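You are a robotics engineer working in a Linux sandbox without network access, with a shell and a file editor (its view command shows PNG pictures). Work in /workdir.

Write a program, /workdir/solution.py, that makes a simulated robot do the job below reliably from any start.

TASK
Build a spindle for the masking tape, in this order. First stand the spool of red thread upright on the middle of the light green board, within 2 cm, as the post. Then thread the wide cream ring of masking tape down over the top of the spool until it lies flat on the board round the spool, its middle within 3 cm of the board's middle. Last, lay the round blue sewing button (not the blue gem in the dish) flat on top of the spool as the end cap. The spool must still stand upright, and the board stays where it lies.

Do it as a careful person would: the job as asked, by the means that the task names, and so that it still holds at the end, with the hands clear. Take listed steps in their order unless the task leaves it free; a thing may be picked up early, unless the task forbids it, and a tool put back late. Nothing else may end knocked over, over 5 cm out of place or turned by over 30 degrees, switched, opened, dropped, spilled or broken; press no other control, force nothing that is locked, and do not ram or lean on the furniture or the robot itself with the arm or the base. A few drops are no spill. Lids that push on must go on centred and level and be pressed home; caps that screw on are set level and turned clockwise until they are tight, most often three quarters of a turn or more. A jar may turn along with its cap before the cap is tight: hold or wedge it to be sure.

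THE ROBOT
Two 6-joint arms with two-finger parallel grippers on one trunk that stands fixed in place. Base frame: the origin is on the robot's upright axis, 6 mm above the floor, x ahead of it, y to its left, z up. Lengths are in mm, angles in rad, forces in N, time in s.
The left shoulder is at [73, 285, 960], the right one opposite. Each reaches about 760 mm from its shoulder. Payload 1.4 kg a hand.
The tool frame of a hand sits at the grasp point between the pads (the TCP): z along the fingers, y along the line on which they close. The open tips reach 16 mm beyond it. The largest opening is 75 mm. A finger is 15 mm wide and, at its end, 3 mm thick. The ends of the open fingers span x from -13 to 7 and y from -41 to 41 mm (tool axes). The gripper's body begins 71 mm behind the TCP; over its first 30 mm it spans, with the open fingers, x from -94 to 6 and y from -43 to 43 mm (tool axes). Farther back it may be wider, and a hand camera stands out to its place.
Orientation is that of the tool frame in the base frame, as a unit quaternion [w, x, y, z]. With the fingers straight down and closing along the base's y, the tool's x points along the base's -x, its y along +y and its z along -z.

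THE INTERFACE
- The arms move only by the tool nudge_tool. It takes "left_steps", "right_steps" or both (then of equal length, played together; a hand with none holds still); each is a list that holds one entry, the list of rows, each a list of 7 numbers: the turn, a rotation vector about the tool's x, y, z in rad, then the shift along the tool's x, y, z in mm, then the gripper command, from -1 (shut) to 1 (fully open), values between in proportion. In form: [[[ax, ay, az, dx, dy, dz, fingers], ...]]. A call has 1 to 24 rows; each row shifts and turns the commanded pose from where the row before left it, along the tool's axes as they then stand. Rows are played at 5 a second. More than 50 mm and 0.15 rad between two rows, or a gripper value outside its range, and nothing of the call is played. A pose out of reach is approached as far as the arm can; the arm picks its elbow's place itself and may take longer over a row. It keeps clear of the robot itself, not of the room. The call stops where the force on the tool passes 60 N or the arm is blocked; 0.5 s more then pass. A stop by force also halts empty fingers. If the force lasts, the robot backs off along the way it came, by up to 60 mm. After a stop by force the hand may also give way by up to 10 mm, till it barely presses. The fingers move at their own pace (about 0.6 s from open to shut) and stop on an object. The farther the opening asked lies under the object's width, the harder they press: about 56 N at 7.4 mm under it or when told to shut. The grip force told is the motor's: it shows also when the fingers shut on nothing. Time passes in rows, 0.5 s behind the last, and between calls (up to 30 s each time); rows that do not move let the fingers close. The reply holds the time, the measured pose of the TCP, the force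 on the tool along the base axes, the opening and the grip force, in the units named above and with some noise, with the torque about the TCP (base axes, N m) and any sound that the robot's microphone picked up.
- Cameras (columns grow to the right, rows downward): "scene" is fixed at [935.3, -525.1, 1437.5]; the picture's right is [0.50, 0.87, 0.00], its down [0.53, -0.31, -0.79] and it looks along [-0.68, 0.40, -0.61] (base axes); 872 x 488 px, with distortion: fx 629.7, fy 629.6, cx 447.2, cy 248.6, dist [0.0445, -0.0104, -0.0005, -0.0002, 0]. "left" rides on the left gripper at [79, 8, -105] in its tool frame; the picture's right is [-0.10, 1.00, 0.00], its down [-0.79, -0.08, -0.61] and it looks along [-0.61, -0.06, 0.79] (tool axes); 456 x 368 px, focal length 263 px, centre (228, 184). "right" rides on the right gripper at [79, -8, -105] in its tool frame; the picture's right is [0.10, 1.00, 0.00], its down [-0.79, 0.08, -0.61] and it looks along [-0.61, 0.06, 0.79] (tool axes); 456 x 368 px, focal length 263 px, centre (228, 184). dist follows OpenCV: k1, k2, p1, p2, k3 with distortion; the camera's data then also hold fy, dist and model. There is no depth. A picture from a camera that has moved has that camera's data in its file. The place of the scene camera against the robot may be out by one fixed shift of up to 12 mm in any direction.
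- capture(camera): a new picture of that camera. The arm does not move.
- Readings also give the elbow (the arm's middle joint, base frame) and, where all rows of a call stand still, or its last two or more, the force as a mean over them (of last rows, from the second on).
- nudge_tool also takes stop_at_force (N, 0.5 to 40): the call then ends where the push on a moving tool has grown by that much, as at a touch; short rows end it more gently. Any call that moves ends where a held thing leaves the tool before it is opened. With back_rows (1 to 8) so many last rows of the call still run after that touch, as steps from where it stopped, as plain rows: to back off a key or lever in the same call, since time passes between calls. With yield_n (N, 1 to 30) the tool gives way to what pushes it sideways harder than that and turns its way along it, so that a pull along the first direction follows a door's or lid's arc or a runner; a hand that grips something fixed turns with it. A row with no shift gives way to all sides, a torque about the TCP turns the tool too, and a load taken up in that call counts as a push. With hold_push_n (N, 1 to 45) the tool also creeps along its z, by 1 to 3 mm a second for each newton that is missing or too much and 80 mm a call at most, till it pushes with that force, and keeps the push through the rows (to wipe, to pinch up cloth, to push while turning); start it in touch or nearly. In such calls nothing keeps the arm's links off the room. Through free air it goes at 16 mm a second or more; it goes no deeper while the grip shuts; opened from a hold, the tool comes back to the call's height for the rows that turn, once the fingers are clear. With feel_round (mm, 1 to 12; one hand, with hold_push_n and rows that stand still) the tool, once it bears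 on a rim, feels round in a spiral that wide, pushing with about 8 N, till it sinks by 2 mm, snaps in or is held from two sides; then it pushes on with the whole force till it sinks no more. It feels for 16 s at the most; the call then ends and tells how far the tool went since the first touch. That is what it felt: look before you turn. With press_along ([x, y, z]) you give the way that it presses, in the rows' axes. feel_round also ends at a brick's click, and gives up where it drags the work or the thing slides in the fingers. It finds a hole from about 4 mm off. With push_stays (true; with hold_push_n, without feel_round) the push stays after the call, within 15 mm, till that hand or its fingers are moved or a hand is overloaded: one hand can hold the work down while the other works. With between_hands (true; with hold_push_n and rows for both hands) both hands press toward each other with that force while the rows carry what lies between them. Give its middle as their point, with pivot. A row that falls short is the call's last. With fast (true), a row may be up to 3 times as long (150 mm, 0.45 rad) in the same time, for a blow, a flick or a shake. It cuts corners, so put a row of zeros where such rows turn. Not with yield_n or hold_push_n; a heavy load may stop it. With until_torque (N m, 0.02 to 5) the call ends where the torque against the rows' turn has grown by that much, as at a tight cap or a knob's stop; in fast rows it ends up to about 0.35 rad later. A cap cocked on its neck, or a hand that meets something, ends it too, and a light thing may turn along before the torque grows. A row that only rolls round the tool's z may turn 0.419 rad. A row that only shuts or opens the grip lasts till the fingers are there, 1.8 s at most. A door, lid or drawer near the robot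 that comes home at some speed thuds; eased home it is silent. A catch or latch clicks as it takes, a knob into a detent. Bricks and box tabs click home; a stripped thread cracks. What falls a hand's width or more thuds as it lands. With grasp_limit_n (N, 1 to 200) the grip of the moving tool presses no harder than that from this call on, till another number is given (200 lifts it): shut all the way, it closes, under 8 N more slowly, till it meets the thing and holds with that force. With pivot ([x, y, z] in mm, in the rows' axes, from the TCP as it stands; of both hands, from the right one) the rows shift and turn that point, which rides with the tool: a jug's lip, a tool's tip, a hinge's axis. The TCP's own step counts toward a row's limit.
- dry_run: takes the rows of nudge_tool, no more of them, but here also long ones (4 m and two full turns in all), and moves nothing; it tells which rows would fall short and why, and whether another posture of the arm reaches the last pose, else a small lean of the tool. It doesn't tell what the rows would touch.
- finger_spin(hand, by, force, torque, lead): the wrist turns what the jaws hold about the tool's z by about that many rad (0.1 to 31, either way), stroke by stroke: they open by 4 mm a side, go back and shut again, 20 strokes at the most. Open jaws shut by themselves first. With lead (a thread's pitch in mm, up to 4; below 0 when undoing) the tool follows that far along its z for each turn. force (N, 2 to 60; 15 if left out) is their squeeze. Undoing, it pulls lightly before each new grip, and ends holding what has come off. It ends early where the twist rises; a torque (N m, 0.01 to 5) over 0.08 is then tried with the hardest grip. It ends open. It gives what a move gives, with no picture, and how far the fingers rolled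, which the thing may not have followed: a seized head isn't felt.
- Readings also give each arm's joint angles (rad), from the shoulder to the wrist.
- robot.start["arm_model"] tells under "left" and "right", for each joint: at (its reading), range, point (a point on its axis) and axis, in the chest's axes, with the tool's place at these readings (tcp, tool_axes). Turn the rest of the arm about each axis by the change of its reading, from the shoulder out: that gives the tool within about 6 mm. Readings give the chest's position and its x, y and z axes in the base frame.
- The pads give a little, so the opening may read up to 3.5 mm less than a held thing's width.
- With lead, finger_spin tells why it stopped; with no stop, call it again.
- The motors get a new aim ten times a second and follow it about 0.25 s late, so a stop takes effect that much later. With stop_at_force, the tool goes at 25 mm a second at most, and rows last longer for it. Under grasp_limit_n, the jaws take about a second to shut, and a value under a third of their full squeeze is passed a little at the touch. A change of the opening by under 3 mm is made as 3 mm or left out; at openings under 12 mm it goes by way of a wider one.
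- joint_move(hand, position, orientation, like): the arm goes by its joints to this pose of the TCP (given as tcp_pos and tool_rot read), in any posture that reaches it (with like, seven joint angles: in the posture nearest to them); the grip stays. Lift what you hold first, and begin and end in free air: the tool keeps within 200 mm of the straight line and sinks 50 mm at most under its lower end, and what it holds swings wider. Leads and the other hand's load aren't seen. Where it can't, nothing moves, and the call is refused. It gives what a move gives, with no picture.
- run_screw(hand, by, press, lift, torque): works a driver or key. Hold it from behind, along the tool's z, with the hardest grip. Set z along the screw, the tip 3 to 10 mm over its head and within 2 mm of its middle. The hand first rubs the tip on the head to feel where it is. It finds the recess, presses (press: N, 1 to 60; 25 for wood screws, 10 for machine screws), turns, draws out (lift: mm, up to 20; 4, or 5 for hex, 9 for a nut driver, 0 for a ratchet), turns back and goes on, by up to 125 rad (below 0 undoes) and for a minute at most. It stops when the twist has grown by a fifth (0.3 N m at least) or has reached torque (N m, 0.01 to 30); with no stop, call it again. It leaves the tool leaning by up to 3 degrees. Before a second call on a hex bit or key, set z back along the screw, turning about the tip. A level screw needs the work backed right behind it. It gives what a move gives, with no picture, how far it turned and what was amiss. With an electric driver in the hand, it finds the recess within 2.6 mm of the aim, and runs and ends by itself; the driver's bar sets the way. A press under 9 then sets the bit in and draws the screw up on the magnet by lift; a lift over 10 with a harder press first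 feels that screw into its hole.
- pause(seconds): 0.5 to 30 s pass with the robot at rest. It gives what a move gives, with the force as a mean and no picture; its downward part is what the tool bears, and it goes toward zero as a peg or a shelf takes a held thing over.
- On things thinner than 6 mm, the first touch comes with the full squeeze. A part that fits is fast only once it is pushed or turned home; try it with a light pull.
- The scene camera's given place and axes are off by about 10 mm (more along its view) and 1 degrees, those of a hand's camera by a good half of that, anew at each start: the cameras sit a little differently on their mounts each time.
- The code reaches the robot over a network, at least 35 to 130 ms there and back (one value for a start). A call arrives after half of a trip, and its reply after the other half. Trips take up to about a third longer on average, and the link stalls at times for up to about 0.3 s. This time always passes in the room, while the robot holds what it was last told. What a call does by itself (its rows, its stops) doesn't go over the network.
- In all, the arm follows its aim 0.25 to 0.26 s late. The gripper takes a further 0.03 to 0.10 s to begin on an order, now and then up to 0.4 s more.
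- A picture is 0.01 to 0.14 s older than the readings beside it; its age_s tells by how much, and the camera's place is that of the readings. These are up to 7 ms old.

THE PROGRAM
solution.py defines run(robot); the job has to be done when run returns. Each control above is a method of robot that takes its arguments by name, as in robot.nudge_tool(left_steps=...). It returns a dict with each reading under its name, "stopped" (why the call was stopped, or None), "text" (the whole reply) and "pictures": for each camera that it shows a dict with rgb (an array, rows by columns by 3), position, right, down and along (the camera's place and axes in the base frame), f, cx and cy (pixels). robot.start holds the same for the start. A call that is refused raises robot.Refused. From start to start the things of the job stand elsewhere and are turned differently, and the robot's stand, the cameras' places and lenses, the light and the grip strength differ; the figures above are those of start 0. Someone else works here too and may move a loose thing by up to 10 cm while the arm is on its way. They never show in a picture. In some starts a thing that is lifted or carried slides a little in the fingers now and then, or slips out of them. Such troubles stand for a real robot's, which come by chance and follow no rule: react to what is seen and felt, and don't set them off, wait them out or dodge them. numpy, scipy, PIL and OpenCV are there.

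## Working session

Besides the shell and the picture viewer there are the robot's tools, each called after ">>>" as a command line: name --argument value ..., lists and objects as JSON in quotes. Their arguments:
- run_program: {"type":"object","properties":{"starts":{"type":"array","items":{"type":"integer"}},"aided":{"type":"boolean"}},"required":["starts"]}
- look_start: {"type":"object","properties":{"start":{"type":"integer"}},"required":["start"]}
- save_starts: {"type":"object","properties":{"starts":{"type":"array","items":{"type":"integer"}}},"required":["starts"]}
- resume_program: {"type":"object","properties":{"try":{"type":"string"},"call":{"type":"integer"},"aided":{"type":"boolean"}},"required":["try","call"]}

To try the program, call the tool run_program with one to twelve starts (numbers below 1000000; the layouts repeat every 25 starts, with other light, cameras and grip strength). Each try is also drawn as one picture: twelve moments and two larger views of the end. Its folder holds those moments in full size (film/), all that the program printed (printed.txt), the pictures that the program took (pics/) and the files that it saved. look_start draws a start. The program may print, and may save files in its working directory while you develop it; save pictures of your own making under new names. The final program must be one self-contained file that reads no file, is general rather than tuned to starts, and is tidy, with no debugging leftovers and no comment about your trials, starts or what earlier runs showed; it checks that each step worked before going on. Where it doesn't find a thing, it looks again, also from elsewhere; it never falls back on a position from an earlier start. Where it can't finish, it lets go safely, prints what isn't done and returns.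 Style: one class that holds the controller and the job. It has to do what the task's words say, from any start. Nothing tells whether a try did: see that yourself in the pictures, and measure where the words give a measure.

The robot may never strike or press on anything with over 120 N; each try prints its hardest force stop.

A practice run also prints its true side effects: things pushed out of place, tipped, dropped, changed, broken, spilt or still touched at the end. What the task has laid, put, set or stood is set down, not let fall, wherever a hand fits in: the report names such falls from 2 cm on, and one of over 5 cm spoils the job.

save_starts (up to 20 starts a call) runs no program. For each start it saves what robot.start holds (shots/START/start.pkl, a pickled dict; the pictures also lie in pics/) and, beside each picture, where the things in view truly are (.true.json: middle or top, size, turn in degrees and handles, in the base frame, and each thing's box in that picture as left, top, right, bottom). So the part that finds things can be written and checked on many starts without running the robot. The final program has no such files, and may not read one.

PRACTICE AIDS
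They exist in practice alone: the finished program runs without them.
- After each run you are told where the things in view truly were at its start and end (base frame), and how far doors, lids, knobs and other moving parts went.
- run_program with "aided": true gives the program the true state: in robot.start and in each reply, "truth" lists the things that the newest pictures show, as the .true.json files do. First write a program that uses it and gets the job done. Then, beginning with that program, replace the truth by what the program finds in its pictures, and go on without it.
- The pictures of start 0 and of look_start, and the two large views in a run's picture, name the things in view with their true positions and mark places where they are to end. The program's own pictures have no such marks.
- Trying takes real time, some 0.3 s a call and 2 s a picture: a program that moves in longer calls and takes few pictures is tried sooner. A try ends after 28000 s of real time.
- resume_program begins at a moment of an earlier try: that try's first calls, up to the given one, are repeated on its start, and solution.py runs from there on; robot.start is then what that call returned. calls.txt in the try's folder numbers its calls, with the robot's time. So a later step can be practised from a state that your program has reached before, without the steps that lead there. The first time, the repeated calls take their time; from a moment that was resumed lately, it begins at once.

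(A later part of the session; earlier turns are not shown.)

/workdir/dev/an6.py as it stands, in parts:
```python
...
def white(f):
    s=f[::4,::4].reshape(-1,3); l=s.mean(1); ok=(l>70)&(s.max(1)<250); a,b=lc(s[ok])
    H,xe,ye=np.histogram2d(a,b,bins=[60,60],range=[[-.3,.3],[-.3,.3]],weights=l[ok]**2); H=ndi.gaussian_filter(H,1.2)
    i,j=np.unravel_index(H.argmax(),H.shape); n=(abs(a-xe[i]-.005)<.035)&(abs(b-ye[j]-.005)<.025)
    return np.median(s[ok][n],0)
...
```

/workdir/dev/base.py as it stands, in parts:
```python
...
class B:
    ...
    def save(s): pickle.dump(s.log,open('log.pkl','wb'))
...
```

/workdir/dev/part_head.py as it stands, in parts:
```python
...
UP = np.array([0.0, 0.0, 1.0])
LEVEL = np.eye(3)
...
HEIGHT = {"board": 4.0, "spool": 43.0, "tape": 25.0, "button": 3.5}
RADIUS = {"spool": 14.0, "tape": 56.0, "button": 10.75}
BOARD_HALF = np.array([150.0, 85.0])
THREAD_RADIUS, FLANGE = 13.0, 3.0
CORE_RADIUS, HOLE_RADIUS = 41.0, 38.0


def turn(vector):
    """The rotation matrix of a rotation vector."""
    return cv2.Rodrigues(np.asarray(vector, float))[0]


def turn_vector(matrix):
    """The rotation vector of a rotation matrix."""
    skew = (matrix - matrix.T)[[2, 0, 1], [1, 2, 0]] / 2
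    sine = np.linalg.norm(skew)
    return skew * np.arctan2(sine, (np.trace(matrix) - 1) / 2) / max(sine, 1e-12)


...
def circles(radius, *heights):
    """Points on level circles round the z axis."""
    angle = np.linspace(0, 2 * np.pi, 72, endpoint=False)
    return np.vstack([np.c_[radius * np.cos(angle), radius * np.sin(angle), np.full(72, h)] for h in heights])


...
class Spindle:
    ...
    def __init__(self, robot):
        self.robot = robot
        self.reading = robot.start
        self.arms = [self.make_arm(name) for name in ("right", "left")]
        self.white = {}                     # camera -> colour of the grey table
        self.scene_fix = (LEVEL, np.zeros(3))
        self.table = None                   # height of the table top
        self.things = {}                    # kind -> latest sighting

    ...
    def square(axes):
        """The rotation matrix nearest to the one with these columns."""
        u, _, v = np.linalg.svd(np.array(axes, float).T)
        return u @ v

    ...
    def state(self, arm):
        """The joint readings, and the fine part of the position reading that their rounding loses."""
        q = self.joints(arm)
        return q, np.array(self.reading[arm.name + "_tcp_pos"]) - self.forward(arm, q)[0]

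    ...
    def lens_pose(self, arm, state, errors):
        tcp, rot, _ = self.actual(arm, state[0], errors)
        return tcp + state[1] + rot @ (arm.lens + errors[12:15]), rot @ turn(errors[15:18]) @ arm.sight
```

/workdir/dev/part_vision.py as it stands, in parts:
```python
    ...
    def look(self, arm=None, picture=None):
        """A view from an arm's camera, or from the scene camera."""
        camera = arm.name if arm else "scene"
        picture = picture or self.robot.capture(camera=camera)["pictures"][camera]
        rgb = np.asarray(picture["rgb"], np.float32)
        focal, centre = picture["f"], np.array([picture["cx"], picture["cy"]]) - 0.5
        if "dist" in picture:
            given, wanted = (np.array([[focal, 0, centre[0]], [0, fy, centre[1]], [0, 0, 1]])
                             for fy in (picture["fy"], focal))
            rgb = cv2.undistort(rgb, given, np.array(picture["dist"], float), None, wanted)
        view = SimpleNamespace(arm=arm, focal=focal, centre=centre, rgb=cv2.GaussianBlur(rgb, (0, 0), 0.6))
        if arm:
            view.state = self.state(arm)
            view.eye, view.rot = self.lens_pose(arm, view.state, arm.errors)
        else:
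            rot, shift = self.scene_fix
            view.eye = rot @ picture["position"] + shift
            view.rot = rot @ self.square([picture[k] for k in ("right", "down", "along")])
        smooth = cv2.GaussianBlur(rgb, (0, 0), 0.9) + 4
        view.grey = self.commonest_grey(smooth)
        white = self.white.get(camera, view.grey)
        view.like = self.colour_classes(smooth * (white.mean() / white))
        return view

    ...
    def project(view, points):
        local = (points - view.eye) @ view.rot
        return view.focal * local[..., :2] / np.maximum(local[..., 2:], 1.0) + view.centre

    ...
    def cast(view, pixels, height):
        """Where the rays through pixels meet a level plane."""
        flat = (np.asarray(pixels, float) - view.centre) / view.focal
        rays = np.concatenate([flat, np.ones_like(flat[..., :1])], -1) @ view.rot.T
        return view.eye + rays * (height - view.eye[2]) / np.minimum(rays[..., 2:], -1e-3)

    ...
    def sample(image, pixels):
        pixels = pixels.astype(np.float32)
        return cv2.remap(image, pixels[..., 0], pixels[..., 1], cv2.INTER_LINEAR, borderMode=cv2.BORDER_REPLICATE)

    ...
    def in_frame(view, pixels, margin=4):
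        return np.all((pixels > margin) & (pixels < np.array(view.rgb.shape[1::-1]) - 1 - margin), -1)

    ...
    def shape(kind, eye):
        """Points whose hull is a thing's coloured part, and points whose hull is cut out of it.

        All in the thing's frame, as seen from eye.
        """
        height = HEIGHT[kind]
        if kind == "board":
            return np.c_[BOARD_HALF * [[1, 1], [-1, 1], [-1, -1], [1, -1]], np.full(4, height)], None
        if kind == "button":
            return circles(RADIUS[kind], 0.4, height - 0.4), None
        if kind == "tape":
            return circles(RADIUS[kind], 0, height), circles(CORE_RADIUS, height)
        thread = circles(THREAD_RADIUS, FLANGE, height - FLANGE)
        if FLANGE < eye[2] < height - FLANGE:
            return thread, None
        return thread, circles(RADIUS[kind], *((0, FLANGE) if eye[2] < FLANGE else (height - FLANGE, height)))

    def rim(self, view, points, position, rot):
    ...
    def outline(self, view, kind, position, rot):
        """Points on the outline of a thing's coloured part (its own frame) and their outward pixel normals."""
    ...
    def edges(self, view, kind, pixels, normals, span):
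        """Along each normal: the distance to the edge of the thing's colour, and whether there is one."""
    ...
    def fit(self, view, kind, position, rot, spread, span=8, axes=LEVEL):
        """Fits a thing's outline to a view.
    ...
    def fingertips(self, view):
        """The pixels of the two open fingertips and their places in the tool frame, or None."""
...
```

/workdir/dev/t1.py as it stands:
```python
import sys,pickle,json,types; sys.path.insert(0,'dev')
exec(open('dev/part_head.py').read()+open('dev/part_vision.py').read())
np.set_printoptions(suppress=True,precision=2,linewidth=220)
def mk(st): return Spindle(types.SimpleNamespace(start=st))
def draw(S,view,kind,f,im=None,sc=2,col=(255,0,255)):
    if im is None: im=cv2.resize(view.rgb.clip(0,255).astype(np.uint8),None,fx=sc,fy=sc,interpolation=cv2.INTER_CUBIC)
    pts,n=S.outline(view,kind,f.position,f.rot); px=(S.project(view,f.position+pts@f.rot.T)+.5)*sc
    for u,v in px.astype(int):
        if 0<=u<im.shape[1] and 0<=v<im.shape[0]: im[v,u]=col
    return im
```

View /tmp/m.png

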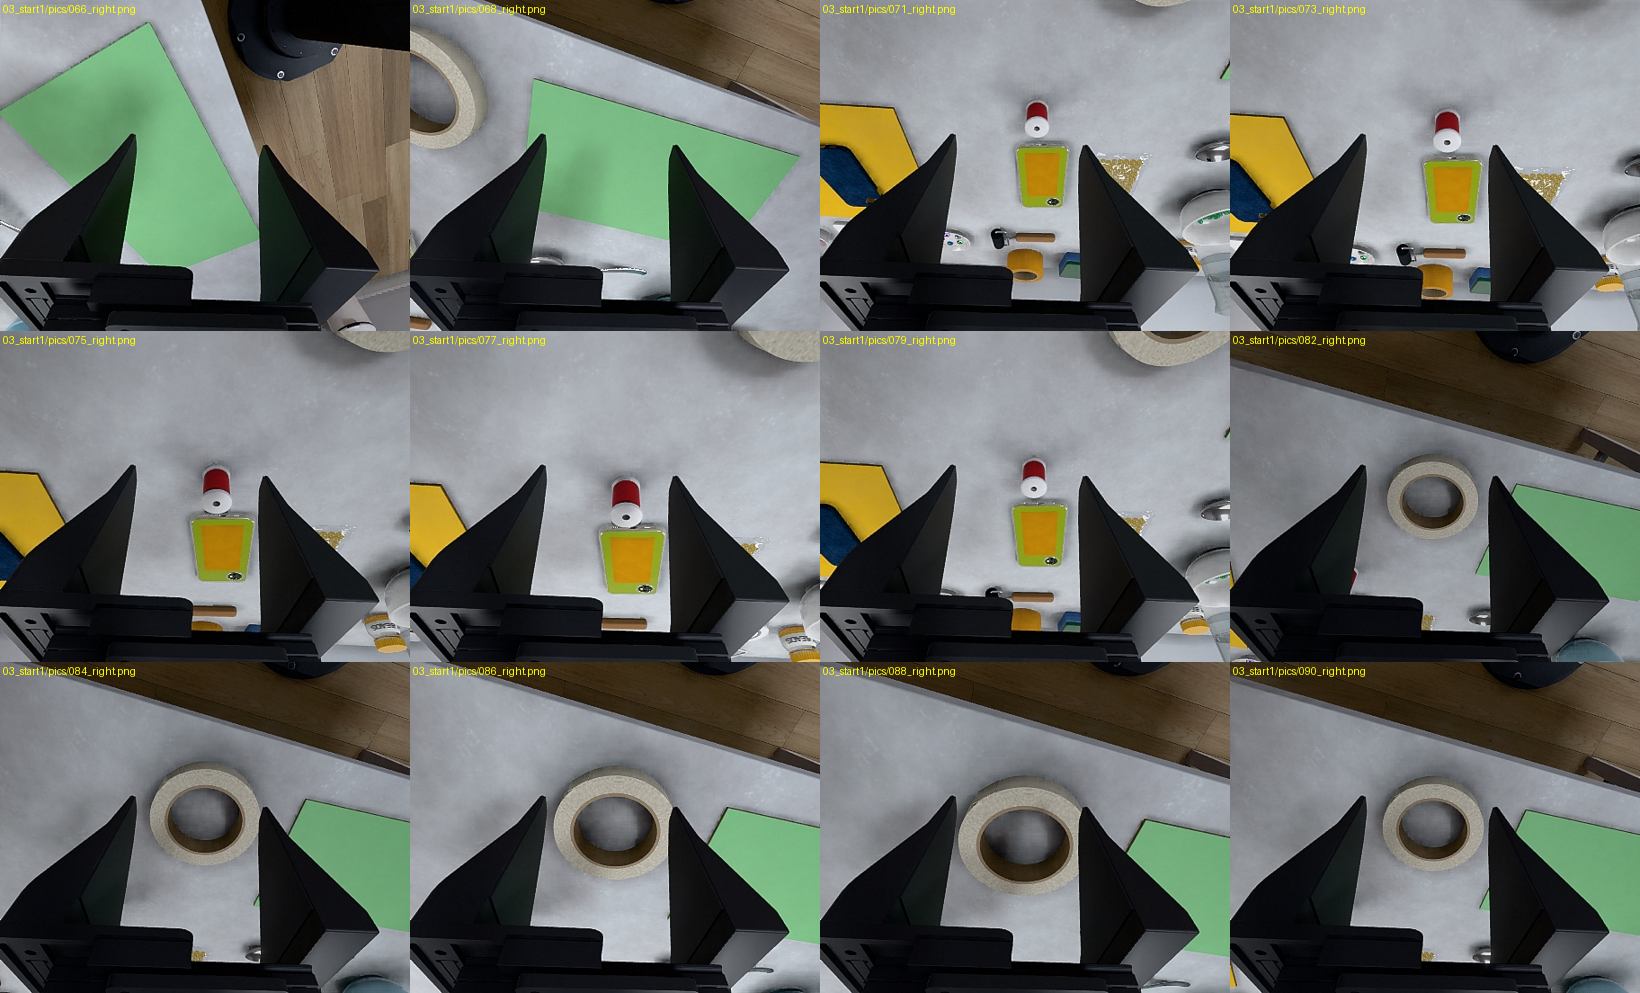

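```bash
cd /workdir; python - <<'E'
import re
p='dev/part_vision.py'; s=open(p).read()
s=s.replace('''            view.state = self.state(arm)
            view.eye, view.rot = self.lens_pose(arm, view.state, arm.errors)
        else:
            rot, shift = self.scene_fix
            view.eye = rot @ picture["position"] + shift
            view.rot = rot @ self.square([picture[k] for k in ("right", "down", "along")])
''','''            view.state = self.state(arm)
            view.eye, view.rot = self.lens_pose(arm, view.state, arm.errors)
        else:
            view.eye = np.array(picture["position"], float)
            view.rot = self.square([picture[k] for k in ("right", "down", "along")])
''')
open(p,'w').write(s)
p='dev/part_head.py'; s=open(p).read()
s=s.replace("        self.scene_fix = (LEVEL, np.zeros(3))\n","")
s=s.replace('''CORE_RADIUS, HOLE_RADIUS = 41.0, 38.0
''','''CORE_RADIUS, HOLE_RADIUS = 41.0, 38.0
WORKSPACE = np.meshgrid(np.arange(200, 850, 2.5), np.arange(-700, 700, 2.5))

# How large the arm's errors may be: joint offsets, sag, shift of the base, shift and turn of the camera.
ERROR_SPREAD = np.repeat([0.15, 0.03, 15.0, 6.0, 0.008], [6, 3, 3, 3, 3])
''')
open(p,'w').write(s)
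E
cat > dev/part_find.py <<'E'
    # ------------------------------------------------------------------ finding things

    def find_board(self, view):
        """The board in a view that shows most of it; its known size tells how far off it is."""
        labels, count = ndimage.label(ndimage.binary_opening(view.like["board"] > 0.5))
        sizes = ndimage.sum(labels > 0, labels, range(1, count + 1))
        for label in np.argsort(-sizes)[:3]:
            if sizes[label] < 400:
                break
            patch = self.cast(view, np.argwhere(labels == label + 1)[:, ::-1], view.eye[2] - 500)
            middle, sides, angle = cv2.minAreaRect(patch[:, :2].astype(np.float32))
            scale = min(2 * BOARD_HALF / sorted(np.add(sides, 1), reverse=True))
            position = view.eye + scale * (np.r_[middle, patch[0, 2]] - view.eye) - HEIGHT["board"] * UP
            rot = turn(UP * np.radians(angle if sides[0] > sides[1] else angle + 90))
            board = self.fit(view, "board", position, rot, np.array([50, 50, 50, 0.03, 0.03, 0.2]), span=16)
            if board and board.score > 0.6 and board.share > 0.4:
                return board
        return None

    def guesses(self, view, kind, height):
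        """The likeliest places on a level for a round thing, by the patches of its colour."""
        ring = kind == "tape"
        x, y = WORKSPACE
        pixels = self.project(view, np.dstack([x, y, np.full_like(x, height + HEIGHT[kind] / (1 if ring else 2))]))
        plan = self.sample(view.like[kind], pixels) * self.in_frame(view, pixels, 0)
        radius = (x[0, 1] - x[0, 0]) * np.hypot(*np.mgrid[-36:37, -36:37])
        inside = (radius < RADIUS[kind]) & (radius >= ring * CORE_RADIUS)
        around = (abs(radius - RADIUS[kind] - 25) < 8) | (radius < ring * HOLE_RADIUS)
        match = cv2.filter2D(plan, -1, inside / inside.sum() - around / around.sum())
        match = cv2.GaussianBlur(match, (0, 0), 1.5)
        peaks = (match == ndimage.maximum_filter(match, 15)) & (match > 0.15)
        return [np.array([x[peaks][i], y[peaks][i], height]) for i in np.argsort(-match[peaks])[:5]]

    def solve_errors(self, arm, sightings, tips, board):
        """The arm's errors that best explain where its camera saw the board and the fingertips, and the misfit."""
        floor = np.diag(np.repeat([0.5, 0.002], 3) ** 2)
        weights = [np.linalg.cholesky(np.linalg.inv(np.linalg.inv(seen.information) + floor)).T
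                   for _, seen in sightings]

        def misses(scaled):
            errors, rows = scaled * ERROR_SPREAD, [scaled]
            for (view, seen), weight in zip(sightings, weights):
                eye, rot = self.lens_pose(arm, view.state, errors)
                change = rot @ view.rot.T
                rows.append(weight @ np.r_[eye + change @ (seen.position - view.eye) - board.position,
                                           turn_vector(change @ seen.rot @ board.rot.T)])
            mount = SimpleNamespace(eye=arm.lens + errors[12:15], rot=turn(errors[15:18]) @ arm.sight,
                                    focal=view.focal, centre=view.centre)
            if tips:
                pixels, points = (np.median(each, 0) for each in zip(*tips))
                rows.append((self.project(mount, points) - pixels).ravel() / 0.25)
            return np.concatenate(rows)

        result = least_squares(misses, arm.errors / ERROR_SPREAD, method="lm")
        return result.x * ERROR_SPREAD, 2 * result.cost / len(sightings)

E
sed -i "s/open('dev\/part_vision.py').read())/open('dev\/part_vision.py').read()+open('dev\/part_find.py').read())/" dev/t1.py
cat > dev/u1.py <<'E'
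exec(open('dev/t1.py').read())
import time
NAME={'spool':'thread spool','board':'small green backdrop board','tape':'masking tape','button':'button'}
for s in range(15):
    st=pickle.load(open(f'shots/{s}/start.pkl','rb')); S=mk(st)
    T={t['name']:t for t in json.load(open(f'shots/{s}/pics/000_scene.true.json'))['things']}
    v=S.look(None,st['pictures']['scene']); b=S.find_board(v); tb=T[NAME['board']]
    off=b.position-(np.array(tb['centre'])-[0,0,2])
    print(s,'board',off.round(0),round(b.score,2),round(b.share,2),'yaw',round((np.degrees(np.arctan2(b.rot[1,0],b.rot[0,0]))-tb['yaw']+90)%180-90,1))
    for k in('spool','tape','button'):
        out=''
        for g in S.guesses(v,k,b.position[2]):
            f=S.fit(v,k,g,LEVEL,np.array([30,30,3,0,0,0]),span=6)
            out+=f" | {(g-T[NAME[k]]['centre']-off)[:2].round(0)}"+(f" {f.score:.2f} {f.share:.2f}" if f else ' -')
        print('    ',k,out)
E
python dev/u1.py
```

```text
0 board [ 2. 11.  6.] 0.96 0.94 yaw -0.3
     spool  | [ 4. -2.] 0.60 0.60
     tape  | [0. 5.] 0.66 0.66 | [ 48. 950.] 0.10 0.09 | [  20. 1007.] 0.19 0.14 | [-102. 1020.] 0.13 0.13 | [120. 995.] 0.09 0.09
     button  | [-1.  1.] 1.00 1.00
1 board [20. 27.  9.] 0.98 0.98 yaw 0.6
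     spool  | [ 4. 19.] 0.62 0.62
     tape  | [ 8. 11.] 0.78 0.78 | [-255.  491.] 0.15 0.07 | [-85. 689.] 0.07 0.07 | [-207.   49.] 0.11 0.10 | [-167.  266.] 0.07 0.07
     button  | [-8. -7.] 1.00 1.00 | [ 209. -942.] 0.43 0.38 | [ 142. -937.] 0.48 0.46 | [ 239. -232.] -
2 board [-3.  5. 18.] 0.99 0.99 yaw -1.6
     spool  | [-3.  9.] 0.57 0.57
     tape  | [-2.  5.] 0.88 0.88 | [-105.  285.] 0.12 0.10 | [-212.  148.] 0.04 0.04 | [-75. 585.] 0.07 0.07 | [-40.  85.] 0.13 0.13
     button  | [ 3. -3.] 1.00 1.00
3 board [11. -5. 24.] 0.95 0.95 yaw -1.1
     spool  | [-0. -5.] 0.54 0.54
     tape  | [-7.  5.] 0.81 0.80 | [138. 995.] 0.20 0.19 | [-132.  178.] 0.14 0.14 | [-362.  290.] 0.10 0.03 | [-362.   38.] -
     button  | [4. 3.] 1.00 1.00
4 board [-4.  9. -1.] 0.98 0.98 yaw -0.4
     spool 
     tape  | [3. 5.] 0.73 0.73 | [-82. 840.] 0.10 0.10 | [-310.  107.] 0.10 0.07 | [208. 957.] 0.10 0.08 | [-222.  320.] 0.05 0.03
     button  | [ 0. -0.] 1.00 1.00 | [355. -83.] -
5 board [16.  2. 43.] 0.98 0.98 yaw -0.1
     spool  | [6. 1.] 0.48 0.48
     tape  | [7. 7.] 0.64 0.64 | [  70. 1074.] 0.17 0.15 | [-140.  182.] 0.08 0.08 | [130. 872.] 0.17 0.17 | [-148.  432.] 0.09 0.07
     button  | [-5.  2.] 1.00 1.00
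6 board [  8. -19.  29.] 0.98 0.98 yaw 0.2
     spool  | [-7. -3.] 0.56 0.56
     tape  | [-4.  5.] 0.83 0.83 | [-409. -165.] - | [-114.  845.] 0.18 0.17 | [126. 837.] 0.28 0.28 | [-151.  377.] 0.10 0.10
     button  | [2. 1.] 1.00 1.00
7 board [ 14. -15.  -6.] 0.99 0.99 yaw -0.4
     spool  | [-11.  -1.] 0.56 0.56
     tape  | [-4.  6.] 0.63 0.62 | [ 48. 594.] 0.15 0.15 | [ 41. 976.] - | [ 81. 909.] 0.12 0.11 | [191. 679.] 0.14 0.14
     button  | [ 3. -4.] 1.00 1.00 | [221. -66.] 0.29 0.29
8 board [ 10.  12. -12.] 0.98 0.98 yaw -1.0
     spool  | [ 7. -5.] 0.57 0.57
     tape  | [-2. -3.] 0.83 0.83 | [-275.  177.] 0.12 0.12 | [295. 352.] - | [-257. -310.] 0.16 0.16 | [ 68. 817.] 0.12 0.12
     button  | [2. 1.] 1.00 1.00
9 board [ 12. -20.  28.] 0.98 0.98 yaw -0.2
     spool  | [-2. -2.] 0.51 0.51
     tape  | [1. 6.] 0.72 0.70 | [-19. 851.] 0.24 0.22 | [319. 779.] 0.22 0.21 | [319. 821.] 0.23 0.22 | [231. 774.] 0.13 0.13
     button  | [-1. -2.] 1.00 1.00 | [142. -67.] -
10 board [11.  7.  6.] 1.0 1.0 yaw 1.2
     spool  | [ 4. 12.] 0.62 0.62
     tape  | [6. 4.] 0.94 0.92 | [-224.   31.] 0.21 0.11 | [-187.   29.] 0.27 0.21 | [-164.  106.] 0.14 0.14 | [238. -41.] 0.29 0.29
     button  | [-4.  1.] 1.00 1.00 | [ 251. -894.] 1.00 0.46 | [ 336. -894.] 0.92 0.50
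11 board [-7. -5. 23.] 0.94 0.84 yaw -0.2
     spool  | [9. 1.] 0.53 0.53
     tape  | [-3.  5.] 0.73 0.71 | [-173. -248.] 0.13 0.13 | [-183. -333.] 0.19 0.06 | [-220. -250.] 0.06 0.06 | [-260. -333.] 0.09 0.04
     button  | [ 0. -0.] 1.00 1.00
12 board [ 39. -21.  24.] 0.98 0.94 yaw -1.0
     spool  | [-2. -5.] 0.56 0.56
     tape  | [-11.   6.] 0.73 0.72 | [-201.  406.] 0.14 0.10 | [-283.  194.] - | [137. 856.] 0.10 0.09 | [ 47. 864.] 0.12 0.12
     button  | [ 6. -4.] 1.00 1.00 | [ 318. -102.] -
13 board [ 30.  -3. -12.] 0.99 0.94 yaw -0.5
     spool  | [ 2. 10.] 0.56 0.56
     tape  | [3. 2.] 0.83 0.83 | [-127.  -98.] 0.22 0.15 | [-47.  75.] 0.09 0.09 | [393. -43.] 0.08 0.05 | [318. -55.] 0.23 0.23
     button  | [ 342. -985.] 0.50 0.42 | [-0. -3.] 1.00 1.00
14 board [-11. -14.  25.] 0.97 0.97 yaw -0.2
     spool  | [-8. -6.] 0.52 0.52
     tape  | [0. 0.] 0.66 0.66 | [-285.  593.] 0.33 0.25 | [-160.  708.] 0.29 0.22 | [-197.  628.] 0.21 0.21 | [238. 890.] 0.17 0.17
     button  | [0. 5.] 1.00 1.00 | [325.  30.] -
```

```bash
cd /workdir; grep -o '"name": "thread spool"[^}]*' shots/4/pics/000_scene.true.json; cat > dev/u2.py <<'E'
exec(open('dev/t1.py').read())
import time
from PIL import Image
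NAME={'spool':'thread spool','board':'small green backdrop board','tape':'masking tape','button':'button'}
ERROR_SPREAD[9:12]=.5
ALL=[]
for d in ['runs/002_start0','runs/003_start1','runs/003_start4','runs/003_start9']:
    L=pickle.load(open(d+'/log.pkl','rb')); st=L[0][2]; S=mk(st); T={t['name']:t for t in st['truth']}; b=T[NAME['board']]
    board=SimpleNamespace(position=np.array(b['centre'])-[0,0,2.],rot=turn([0,0,np.radians(b['yaw'])]))
    for arm in S.arms:
        obs=[];tips=[];caps=[]
        for k,a,r in L:
            if k=='go': S.reading=r
            if k=='cap' and a[0]==arm.name:
                v=S.look(arm,r['pictures'][arm.name]); S.white.setdefault(arm.name,v.grey)
                f=S.fit(v,'board',board.position,board.rot,np.array([40,40,40,.1,.1,.1]),span=40)
                t=S.fingertips(v)
                if t: tips.append(t)
                caps.append((S.reading,r))
                if f and f.score>.8 and f.share>.3: obs.append((v,f))
        t0=time.time(); arm.errors,c=S.solve_errors(arm,obs,tips,board); print(d,arm.name,len(obs),round(c,1),round(time.time()-t0,1),np.degrees(arm.errors[:9]),arm.errors[12:15])
        for rd,r in caps:
            S.reading=rd; v=S.look(arm,r['pictures'][arm.name])
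            for t in r['truth']:
                for k in('spool','tape','button'):
                    if t['name']==NAME[k]:
                        p=np.array(t['centre'],float); p[2]=board.position[2]
                        px=S.project(v,p); dist=np.linalg.norm(p-v.eye)
                        if abs(px[0]-228)<60 and 30<px[1]<200 and dist<330: ALL.append((d,arm.name,k,p,v))
for a in ALL: a[4].arm=None
pickle.dump(ALL,open('/tmp/obj.pkl','wb')); print(len(ALL))
E
python dev/u2.py
```

```text
"name": "thread spool", "centre": [705.0, -81.0, 792.0], "size": [28.0, 28.0, 43.0], "yaw": 138.0, "tilt": 0, "foot_top_z": [771.0, 814.0], "box": [524, 384, 543, 409]
runs/002_start0 right 18 10.5 0.5 [-1.16  0.94 -0.68  1.33 -1.39 -1.91 -0.44  0.67  1.73] [ 1.    3.22 -6.61]
runs/002_start0 left 19 9.9 0.5 [-1.01 -0.35  0.17  0.48 -0.58  1.65  0.19  0.78  0.75] [-1.98  4.43 -1.14]
runs/003_start1 right 13 26.5 0.4 [-1.37  2.66 -4.68  4.1  -0.48  0.03 -0.7   3.8   0.94] [-1.29  4.69 -0.32]
runs/003_start1 left 12 16.6 0.3 [-0.26  0.99 -1.57  0.84  0.01 -1.43 -0.47  1.71  1.64] [-6.31  3.22 12.27]
runs/003_start4 right 12 32.8 0.4 [ -0.69   6.62 -11.14   7.75   1.15  -3.21  -1.3    5.67   0.87] [-10.01  -5.61  -2.7 ]
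runs/003_start4 left 12 9.0 0.3 [-0.11  1.8  -2.54  2.02  1.99  2.95 -0.92  2.63 -0.38] [ 1.65  0.73 -1.63]
runs/003_start9 right 12 24.0 0.4 [-0.34  4.62 -6.45  5.63 -0.06 -2.7  -0.43 -0.36  3.6 ] [-10.85   1.29   5.24]
runs/003_start9 left 12 18.3 0.4 [-0.3   2.34 -3.39  1.86  0.13  0.98 -0.93  2.12  1.38] [ 5.16 -0.01  4.89]
44
```

```bash
cd /workdir; cat > dev/u3.py <<'E'
exec(open('dev/t1.py').read())
from PIL import Image
ALL=pickle.load(open('/tmp/obj.pkl','rb'))
S=mk(pickle.load(open('shots/0/start.pkl','rb')))
tiles=[]
for d,n,k,p,v in ALL:
    f=S.fit(v,k,p,LEVEL,np.array([30,30,10,0,0,0]),span=10)
    dist=np.linalg.norm(p-v.eye)
    print(d[-6:],k,round(dist),'elev',round(np.degrees(np.arcsin((v.eye[2]-p[2])/dist))),(f.position-p).round(1) if f else None,f and round(f.score,2),f and round(f.share,2))
    if f and (dist<235 or k=='tape' and dist<260):
        im=draw(S,v,k,f,sc=4 if k!='tape' else 2); sc=4 if k!='tape' else 2
        c=(S.project(v,f.position+UP*HEIGHT[k]/2)*sc).astype(int)
        tiles.append(np.array(Image.fromarray(im).crop((c[0]-160,c[1]-160,c[0]+160,c[1]+160))))
tiles=tiles[:20]
while len(tiles)%5: tiles.append(tiles[0]*0)
Image.fromarray(np.vstack([np.hstack(tiles[i:i+5]) for i in range(0,len(tiles),5)])).save('/tmp/m.png')
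E
python dev/u3.py
```

```text
start1 spool 312 elev 57 [ 18.   -4.8 -26.2] 0.88 0.88
start1 spool 270 elev 56 [ 20.7  -5.5 -25.1] 0.92 0.92
start1 spool 245 elev 52 [ 14.2  -7.3 -16.5] 0.71 0.71
start1 spool 236 elev 50 [ 12.8  -7.3 -14.3] 0.71 0.71
start1 spool 290 elev 55 [ 20.   -7.5 -23.8] 0.93 0.93
start1 tape 317 elev 60 [-1.5 -3.9  2.3] 0.71 0.71
start1 tape 265 elev 62 [-1.3 -4.3  0.3] 0.53 0.5
start1 tape 239 elev 60 [-0.6 -5.1  0.3] 0.51 0.47
start1 tape 223 elev 57 [ 0.2 -6.2 -0.4] 0.52 0.47
start1 tape 287 elev 61 [-1.7 -4.3  1.9] 0.6 0.6
start1 button 278 elev 58 [  5.5   2.1 -13.7] 1.0 1.0
start1 button 225 elev 61 [  4.1   1.2 -13.5] 1.0 1.0
start1 button 202 elev 56 [  8.2  -0.1 -16.9] 0.85 0.85
start1 button 187 elev 53 [ 10.2  -1.3 -18.8] 0.82 0.82
start1 button 245 elev 58 [  4.9   1.  -11.8] 1.0 1.0
start4 spool 286 elev 45 [ 15.3   1.1 -21.1] 0.69 0.69
start4 spool 223 elev 42 [ 11.1   0.7 -19. ] 0.62 0.62
start4 spool 204 elev 36 [ 15.9   4.2 -18.7] 0.58 0.58
start4 spool 194 elev 32 [ 19.6   6.4 -18.9] 0.63 0.63
start4 spool 244 elev 42 [ 15.    2.2 -18.5] 0.75 0.75
start4 tape 291 elev 64 [ -2.2 -14.4  -0.5] 0.55 0.55
start4 tape 247 elev 67 [  1.3 -11.4  -2.2] 0.49 0.48
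start4 tape 242 elev 55 [  1.4 -11.7  -2.5] 0.5 0.44
start4 tape 286 elev 57 [ -0.3 -12.7  -1.6] 0.55 0.5
start4 button 269 elev 64 [ 0.6 11.2 -9.9] 1.0 1.0
start4 button 221 elev 68 [-2.  10.6 -6.5] 1.0 1.0
start4 button 193 elev 66 [-1.6 10.6 -5.8] 1.0 1.0
start4 button 175 elev 63 [-1.1 10.3 -5.5] 1.0 1.0
start4 button 241 elev 65 [-0.5 11.  -8.4] 1.0 1.0
start9 spool 305 elev 53 [ 18.3  -2.5 -23.8] 0.75 0.75
start9 spool 247 elev 52 [ 10.6  -2.  -18.5] 0.68 0.68
start9 spool 220 elev 47 [ 12.4  -3.3 -12.1] 0.67 0.67
start9 spool 210 elev 46 [ 11.6  -2.3 -12.1] 0.69 0.69
start9 spool 264 elev 51 [ 16.4  -2.3 -19.7] 0.72 0.72
start9 tape 291 elev 62 [-0.5 -6.5 -2.1] 0.55 0.52
start9 tape 244 elev 64 [-2.5 -6.  -4.3] 0.5 0.47
start9 tape 218 elev 62 [-0.5 -6.2 -4.3] 0.5 0.45
start9 tape 201 elev 59 [-0.  -6.1 -4.5] 0.49 0.43
start9 tape 263 elev 63 [-0.8 -6.7 -2.8] 0.49 0.46
start9 button 301 elev 43 [ 3.4  3.7 -4.4] 0.89 0.89
start9 button 243 elev 40 [ 10.1   4.  -10.9] 1.0 1.0
start9 button 225 elev 34 [12.   2.9 -9.4] 1.0 1.0
start9 button 215 elev 31 [11.9  3.  -8.7] 1.0 1.0
start9 button 266 elev 40 [ 9.6  2.9 -8.3] 1.0 1.0
```

View /tmp/m.png

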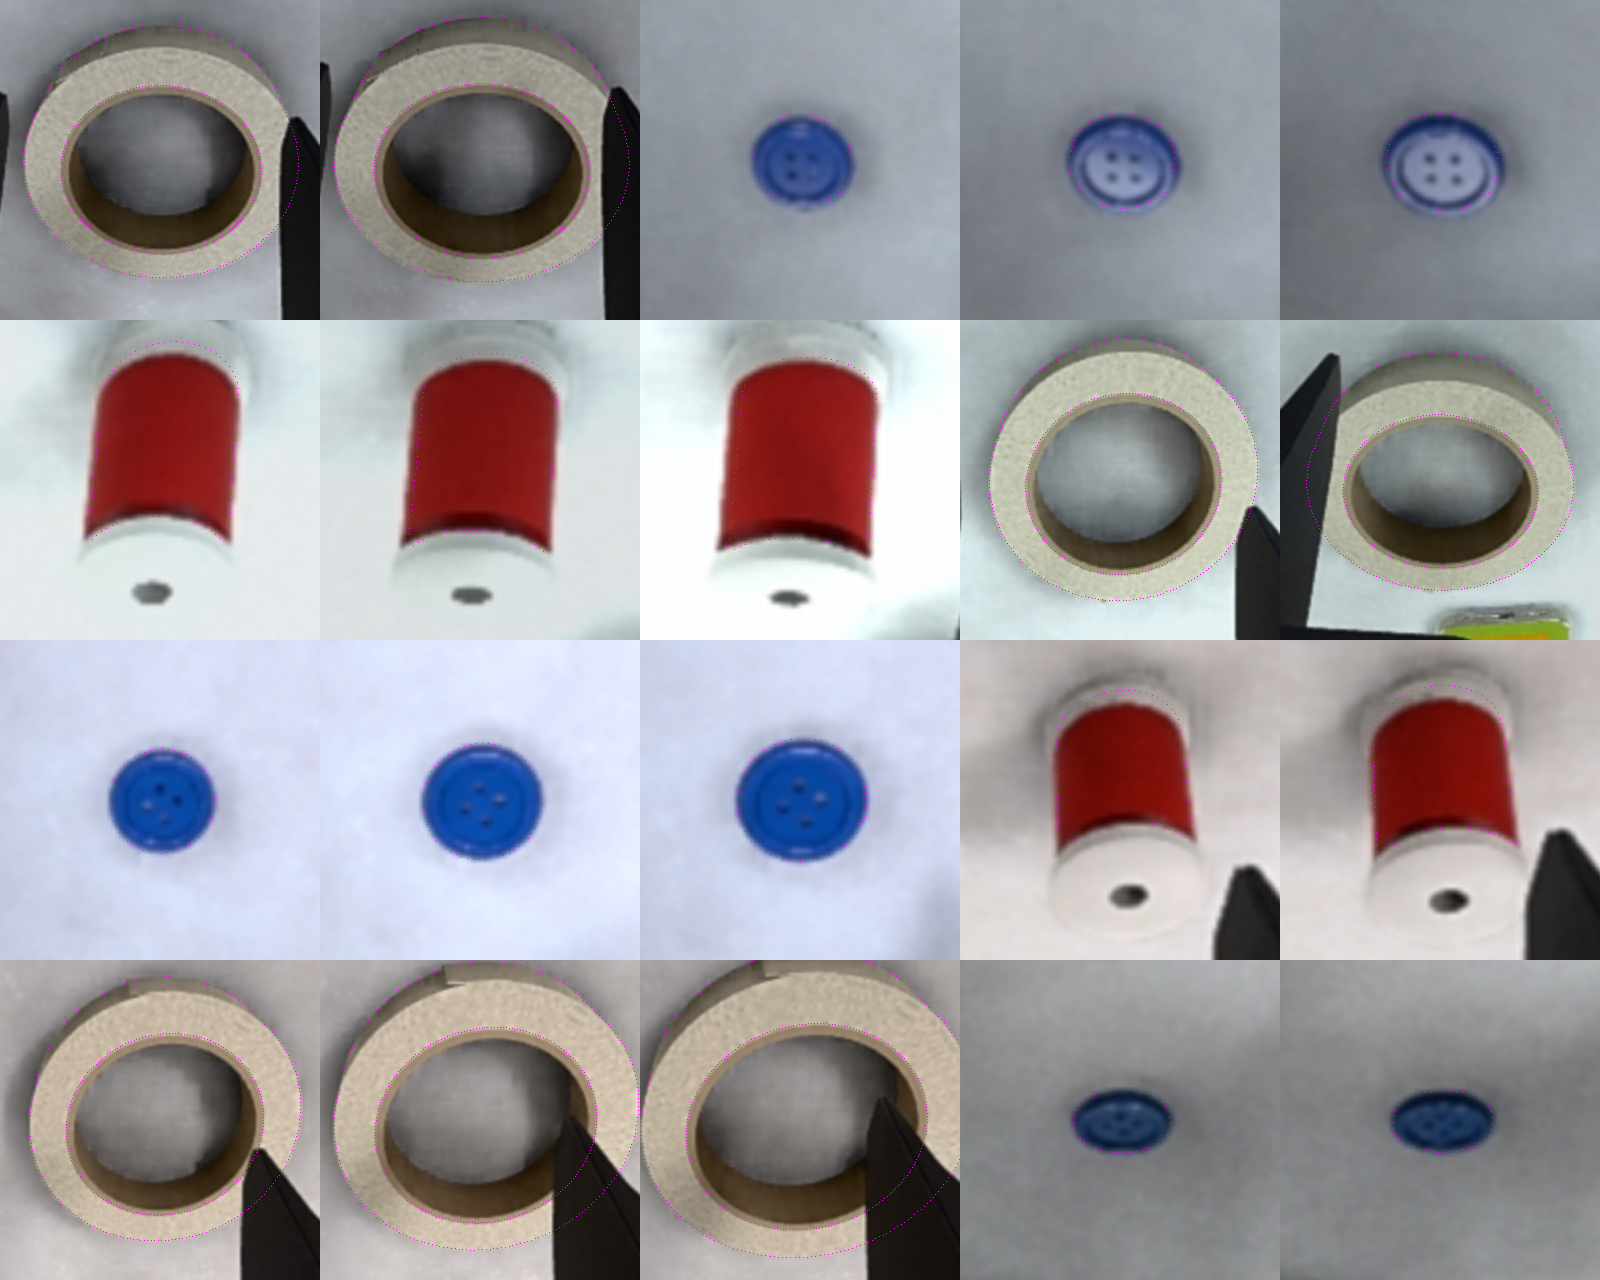

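```bash
cd /workdir; cat > dev/u4.py <<'E'
exec(open('dev/t1.py').read())
ALL=pickle.load(open('/tmp/obj.pkl','rb'))
S=mk(pickle.load(open('shots/0/start.pkl','rb')))
from scipy.optimize import minimize
def setd(k,x):
    global THREAD_RADIUS,FLANGE,CORE_RADIUS
    if k=='spool': THREAD_RADIUS,FLANGE,RADIUS['spool']=x
    if k=='tape': RADIUS['tape'],CORE_RADIUS,HEIGHT['tape']=x
    if k=='button': RADIUS['button'],HEIGHT['button']=x
def ev(k,x,verb=False):
    setd(k,x); tot=0
    for d,n,kk,p,v in ALL:
        if kk!=k: continue
        f=S.fit(v,k,p,LEVEL,np.array([30,30,3 if verb else .01,0,0,0]),span=10)
        pts,nn=S.outline(v,k,f.position,f.rot); px=S.project(v,f.position+pts)
        dist,found=S.edges(v,k,px,nn,3)
        tot+=np.mean(np.log1p((dist[found]/.5)**2))
        if verb: print(d[-6:],k,(f.position-p).round(1),round(f.score,2),round(found.mean(),2),round(np.sqrt(np.mean(dist[found]**2)),2))
    return tot
for k,x0 in(('spool',[12.3,4.5,14]),('button',[10.3,3.5]),('tape',[55.5,40,25])):
    x0=np.array(x0,float)
    r=minimize(lambda x:ev(k,x),x0,method='Nelder-Mead',options=dict(maxfev=60,initial_simplex=np.vstack([x0,x0+.5*np.eye(len(x0))])))
    print(k,r.x,r.fun); ev(k,r.x,True)
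E
time python dev/u4.py
```

```text
spool [12.1   6.71 12.31] 3.2272080052485173
start1 spool [-1.  -3.8  1.3] 0.87 0.87 0.18
start1 spool [ 1.8 -4.8  0.6] 0.92 0.92 0.2
start1 spool [-1.3 -6.8  2.3] 0.9 0.9 0.19
start1 spool [-1.6 -6.8  2.5] 0.92 0.92 0.22
start1 spool [-0.  -6.4  2.4] 0.86 0.86 0.18
start4 spool [-3.1 -8.6 -0.3] 0.89 0.89 0.16
start4 spool [-5.6 -9.5 -1.4] 0.91 0.91 0.2
start4 spool [-5.1 -9.  -1.6] 0.94 0.94 0.23
start4 spool [-4.4 -9.  -2.4] 0.94 0.94 0.24
start4 spool [-4.2 -8.6  0.6] 0.93 0.93 0.17
start9 spool [ 0.5 -7.6 -0. ] 0.86 0.86 0.14
start9 spool [-2.9 -6.9 -0.2] 0.9 0.9 0.13
start9 spool [-0.3 -7.9  2.4] 0.92 0.92 0.19
start9 spool [-1.3 -7.2  1.9] 0.91 0.91 0.18
start9 spool [ 0.  -7.5  0.9] 0.88 0.88 0.17
button [10.58  2.09] 3.8391498038730667
start1 button [-0.9  4.  -1.9] 1.0 1.0 0.23
start1 button [-0.4  3.1 -3.7] 1.0 1.0 0.26
start1 button [ 1.8  2.6 -5.4] 0.92 1.0 0.55
start1 button [ 3.4  1.5 -7.8] 0.89 1.0 0.74
start1 button [-0.8  2.9 -1.2] 1.0 1.0 0.29
start4 button [-3.4 10.  -0.7] 1.0 1.0 0.1
start4 button [-4.3  9.8  0.6] 1.0 1.0 0.11
start4 button [-4.1  9.8  0.9] 1.0 1.0 0.1
start4 button [-3.7  9.4  0.8] 1.0 1.0 0.12
start4 button [-3.6 10.  -0.4] 1.0 1.0 0.16
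start9 button [-6.   4.5  5.1] 0.89 0.91 0.2
start9 button [-2.3  5.   0.2] 1.0 1.0 0.18
start9 button [-1.3  4.1  0.4] 1.0 1.0 0.15
start9 button [-1.5  4.2  0.1] 1.0 1.0 0.19
start9 button [-2.5  4.   2.3] 1.0 1.0 0.18
tape [55.86 40.63 22.66] 21.14707569280485
start1 tape [-2.4 -4.   5.2] 0.75 0.95 1.06
start1 tape [-2.  -4.4  3. ] 0.64 0.85 1.38
start1 tape [-1.2 -5.4  2.1] 0.52 0.73 1.39
start1 tape [-0.7 -6.4  2.1] 0.5 0.7 1.52
start1 tape [-2.3 -4.3  4.8] 0.71 0.92 1.21
start4 tape [ -2.8 -14.5   2.5] 0.58 0.88 1.26
start4 tape [  0.9 -11.5   0.7] 0.48 0.8 1.62
start4 tape [ -0.2 -12.1   1.4] 0.55 0.66 1.26
start4 tape [ -1.6 -12.8   1.7] 0.67 0.81 1.14
start9 tape [-1.4 -6.8  1.1] 0.64 0.86 1.18
start9 tape [-3.  -6.2 -1.2] 0.5 0.78 1.63
start9 tape [-1.1 -6.5 -1.4] 0.49 0.68 1.65
start9 tape [-0.7 -6.4 -1.7] 0.48 0.65 1.8
start9 tape [-1.4 -7.  -0.2] 0.59 0.8 1.29
real	0m36.424s
user	0m35.229s
sys	0m0.282s
```

```bash
cd /workdir; python - <<'E'
p='dev/part_vision.py'; s=open(p).read()
s=s.replace('''        thread = circles(THREAD_RADIUS, FLANGE, height - FLANGE)
        if FLANGE < eye[2] < height - FLANGE:
            return thread, None
        return thread, circles(RADIUS[kind], *((0, FLANGE) if eye[2] < FLANGE else (height - FLANGE, height)))
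''','''        thread = circles(THREAD_RADIUS, THREAD_START, height - THREAD_START)
        if THREAD_START < eye[2] < height - THREAD_START:
            return thread, None
        near_end = np.r_[circles(RADIUS[kind], 0, FLANGE), circles(THREAD_RADIUS, THREAD_START)]
        return thread, near_end if eye[2] < height / 2 else near_end * [1, 1, -1] + height * UP
''')
open(p,'w').write(s)
p='dev/part_head.py'; s=open(p).read()
s=s.replace("THREAD_RADIUS, FLANGE = 13.0, 3.0","THREAD_RADIUS, THREAD_START, FLANGE = 12.1, 6.7, 3.0")
open(p,'w').write(s)
s=open('dev/u4.py').read()
s=s.replace("global THREAD_RADIUS,","global THREAD_START,THREAD_RADIUS,").replace("THREAD_RADIUS,FLANGE,RADIUS['spool']=x","THREAD_RADIUS,THREAD_START,FLANGE=x").replace("(('spool',[12.3,4.5,14]),('button',[10.3,3.5]),('tape',[55.5,40,25]))","(('spool',[12.1,6.5,3]),)")
open('dev/u4.py','w').write(s)
E
python dev/u4.py; cat > dev/u5.py <<'E'
exec(open('dev/t1.py').read())
from PIL import Image
ALL=pickle.load(open('/tmp/obj.pkl','rb'))
S=mk(pickle.load(open('shots/0/start.pkl','rb')))
tiles=[]
for d,n,k,p,v in [a for a in ALL if a[2]=='tape'][2::4]:
    f=S.fit(v,k,p,LEVEL,np.array([30,30,10,0,0,0]),span=10)
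    pts,nn=S.outline(v,k,f.position,f.rot); px=S.project(v,f.position+pts)
    dist,found=S.edges(v,k,px,nn,3)
    im=draw(S,v,k,f,sc=4)
    for (u,w),ok in zip(((px+dist[:,None]*nn+.5)*4).astype(int),found):
        if 1<u<im.shape[1]-1 and 1<w<im.shape[0]-1: im[w-1:w+1,u-1:u+1]=(0,255,0) if ok else (255,0,0)
    c=(S.project(v,f.position+UP*HEIGHT[k]/2)*4).astype(int)
    lk=cv2.resize((np.dstack([v.like['tape'],v.like['tape'],v.like['robot']])*255).astype(np.uint8),None,fx=4,fy=4)
    tiles.append(np.vstack([np.array(Image.fromarray(i).crop((c[0]-290,c[1]-270,c[0]+290,c[1]+270))) for i in (im,lk)]))
Image.fromarray(np.hstack(tiles)).save('/tmp/m.png')
E
python dev/u5.py
```

```text
spool [12.11  6.84  3.3 ] 3.232659997695567
start1 spool [-1.  -3.8  1.1] 0.88 0.88 0.17
start1 spool [ 1.8 -4.8  0.5] 0.92 0.92 0.2
start1 spool [-1.3 -6.8  2.2] 0.93 0.93 0.2
start1 spool [-1.7 -6.8  2.4] 0.91 0.91 0.21
start1 spool [ 0.  -6.4  2.2] 0.89 0.89 0.19
start4 spool [-3.2 -8.7 -0.2] 0.89 0.89 0.16
start4 spool [-5.7 -9.5 -1.4] 0.9 0.9 0.22
start4 spool [-5.3 -9.1 -1.5] 0.93 0.93 0.26
start4 spool [-4.7 -9.1 -2.2] 0.94 0.94 0.27
start4 spool [-4.4 -8.7  0.6] 0.91 0.91 0.19
start9 spool [ 0.5 -7.6 -0.2] 0.89 0.89 0.16
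start9 spool [-2.9 -6.9 -0.4] 0.91 0.91 0.15
start9 spool [-0.4 -8.   2.4] 0.91 0.91 0.19
start9 spool [-1.4 -7.2  2. ] 0.91 0.91 0.19
start9 spool [ 0.  -7.4  0.8] 0.88 0.88 0.18
```

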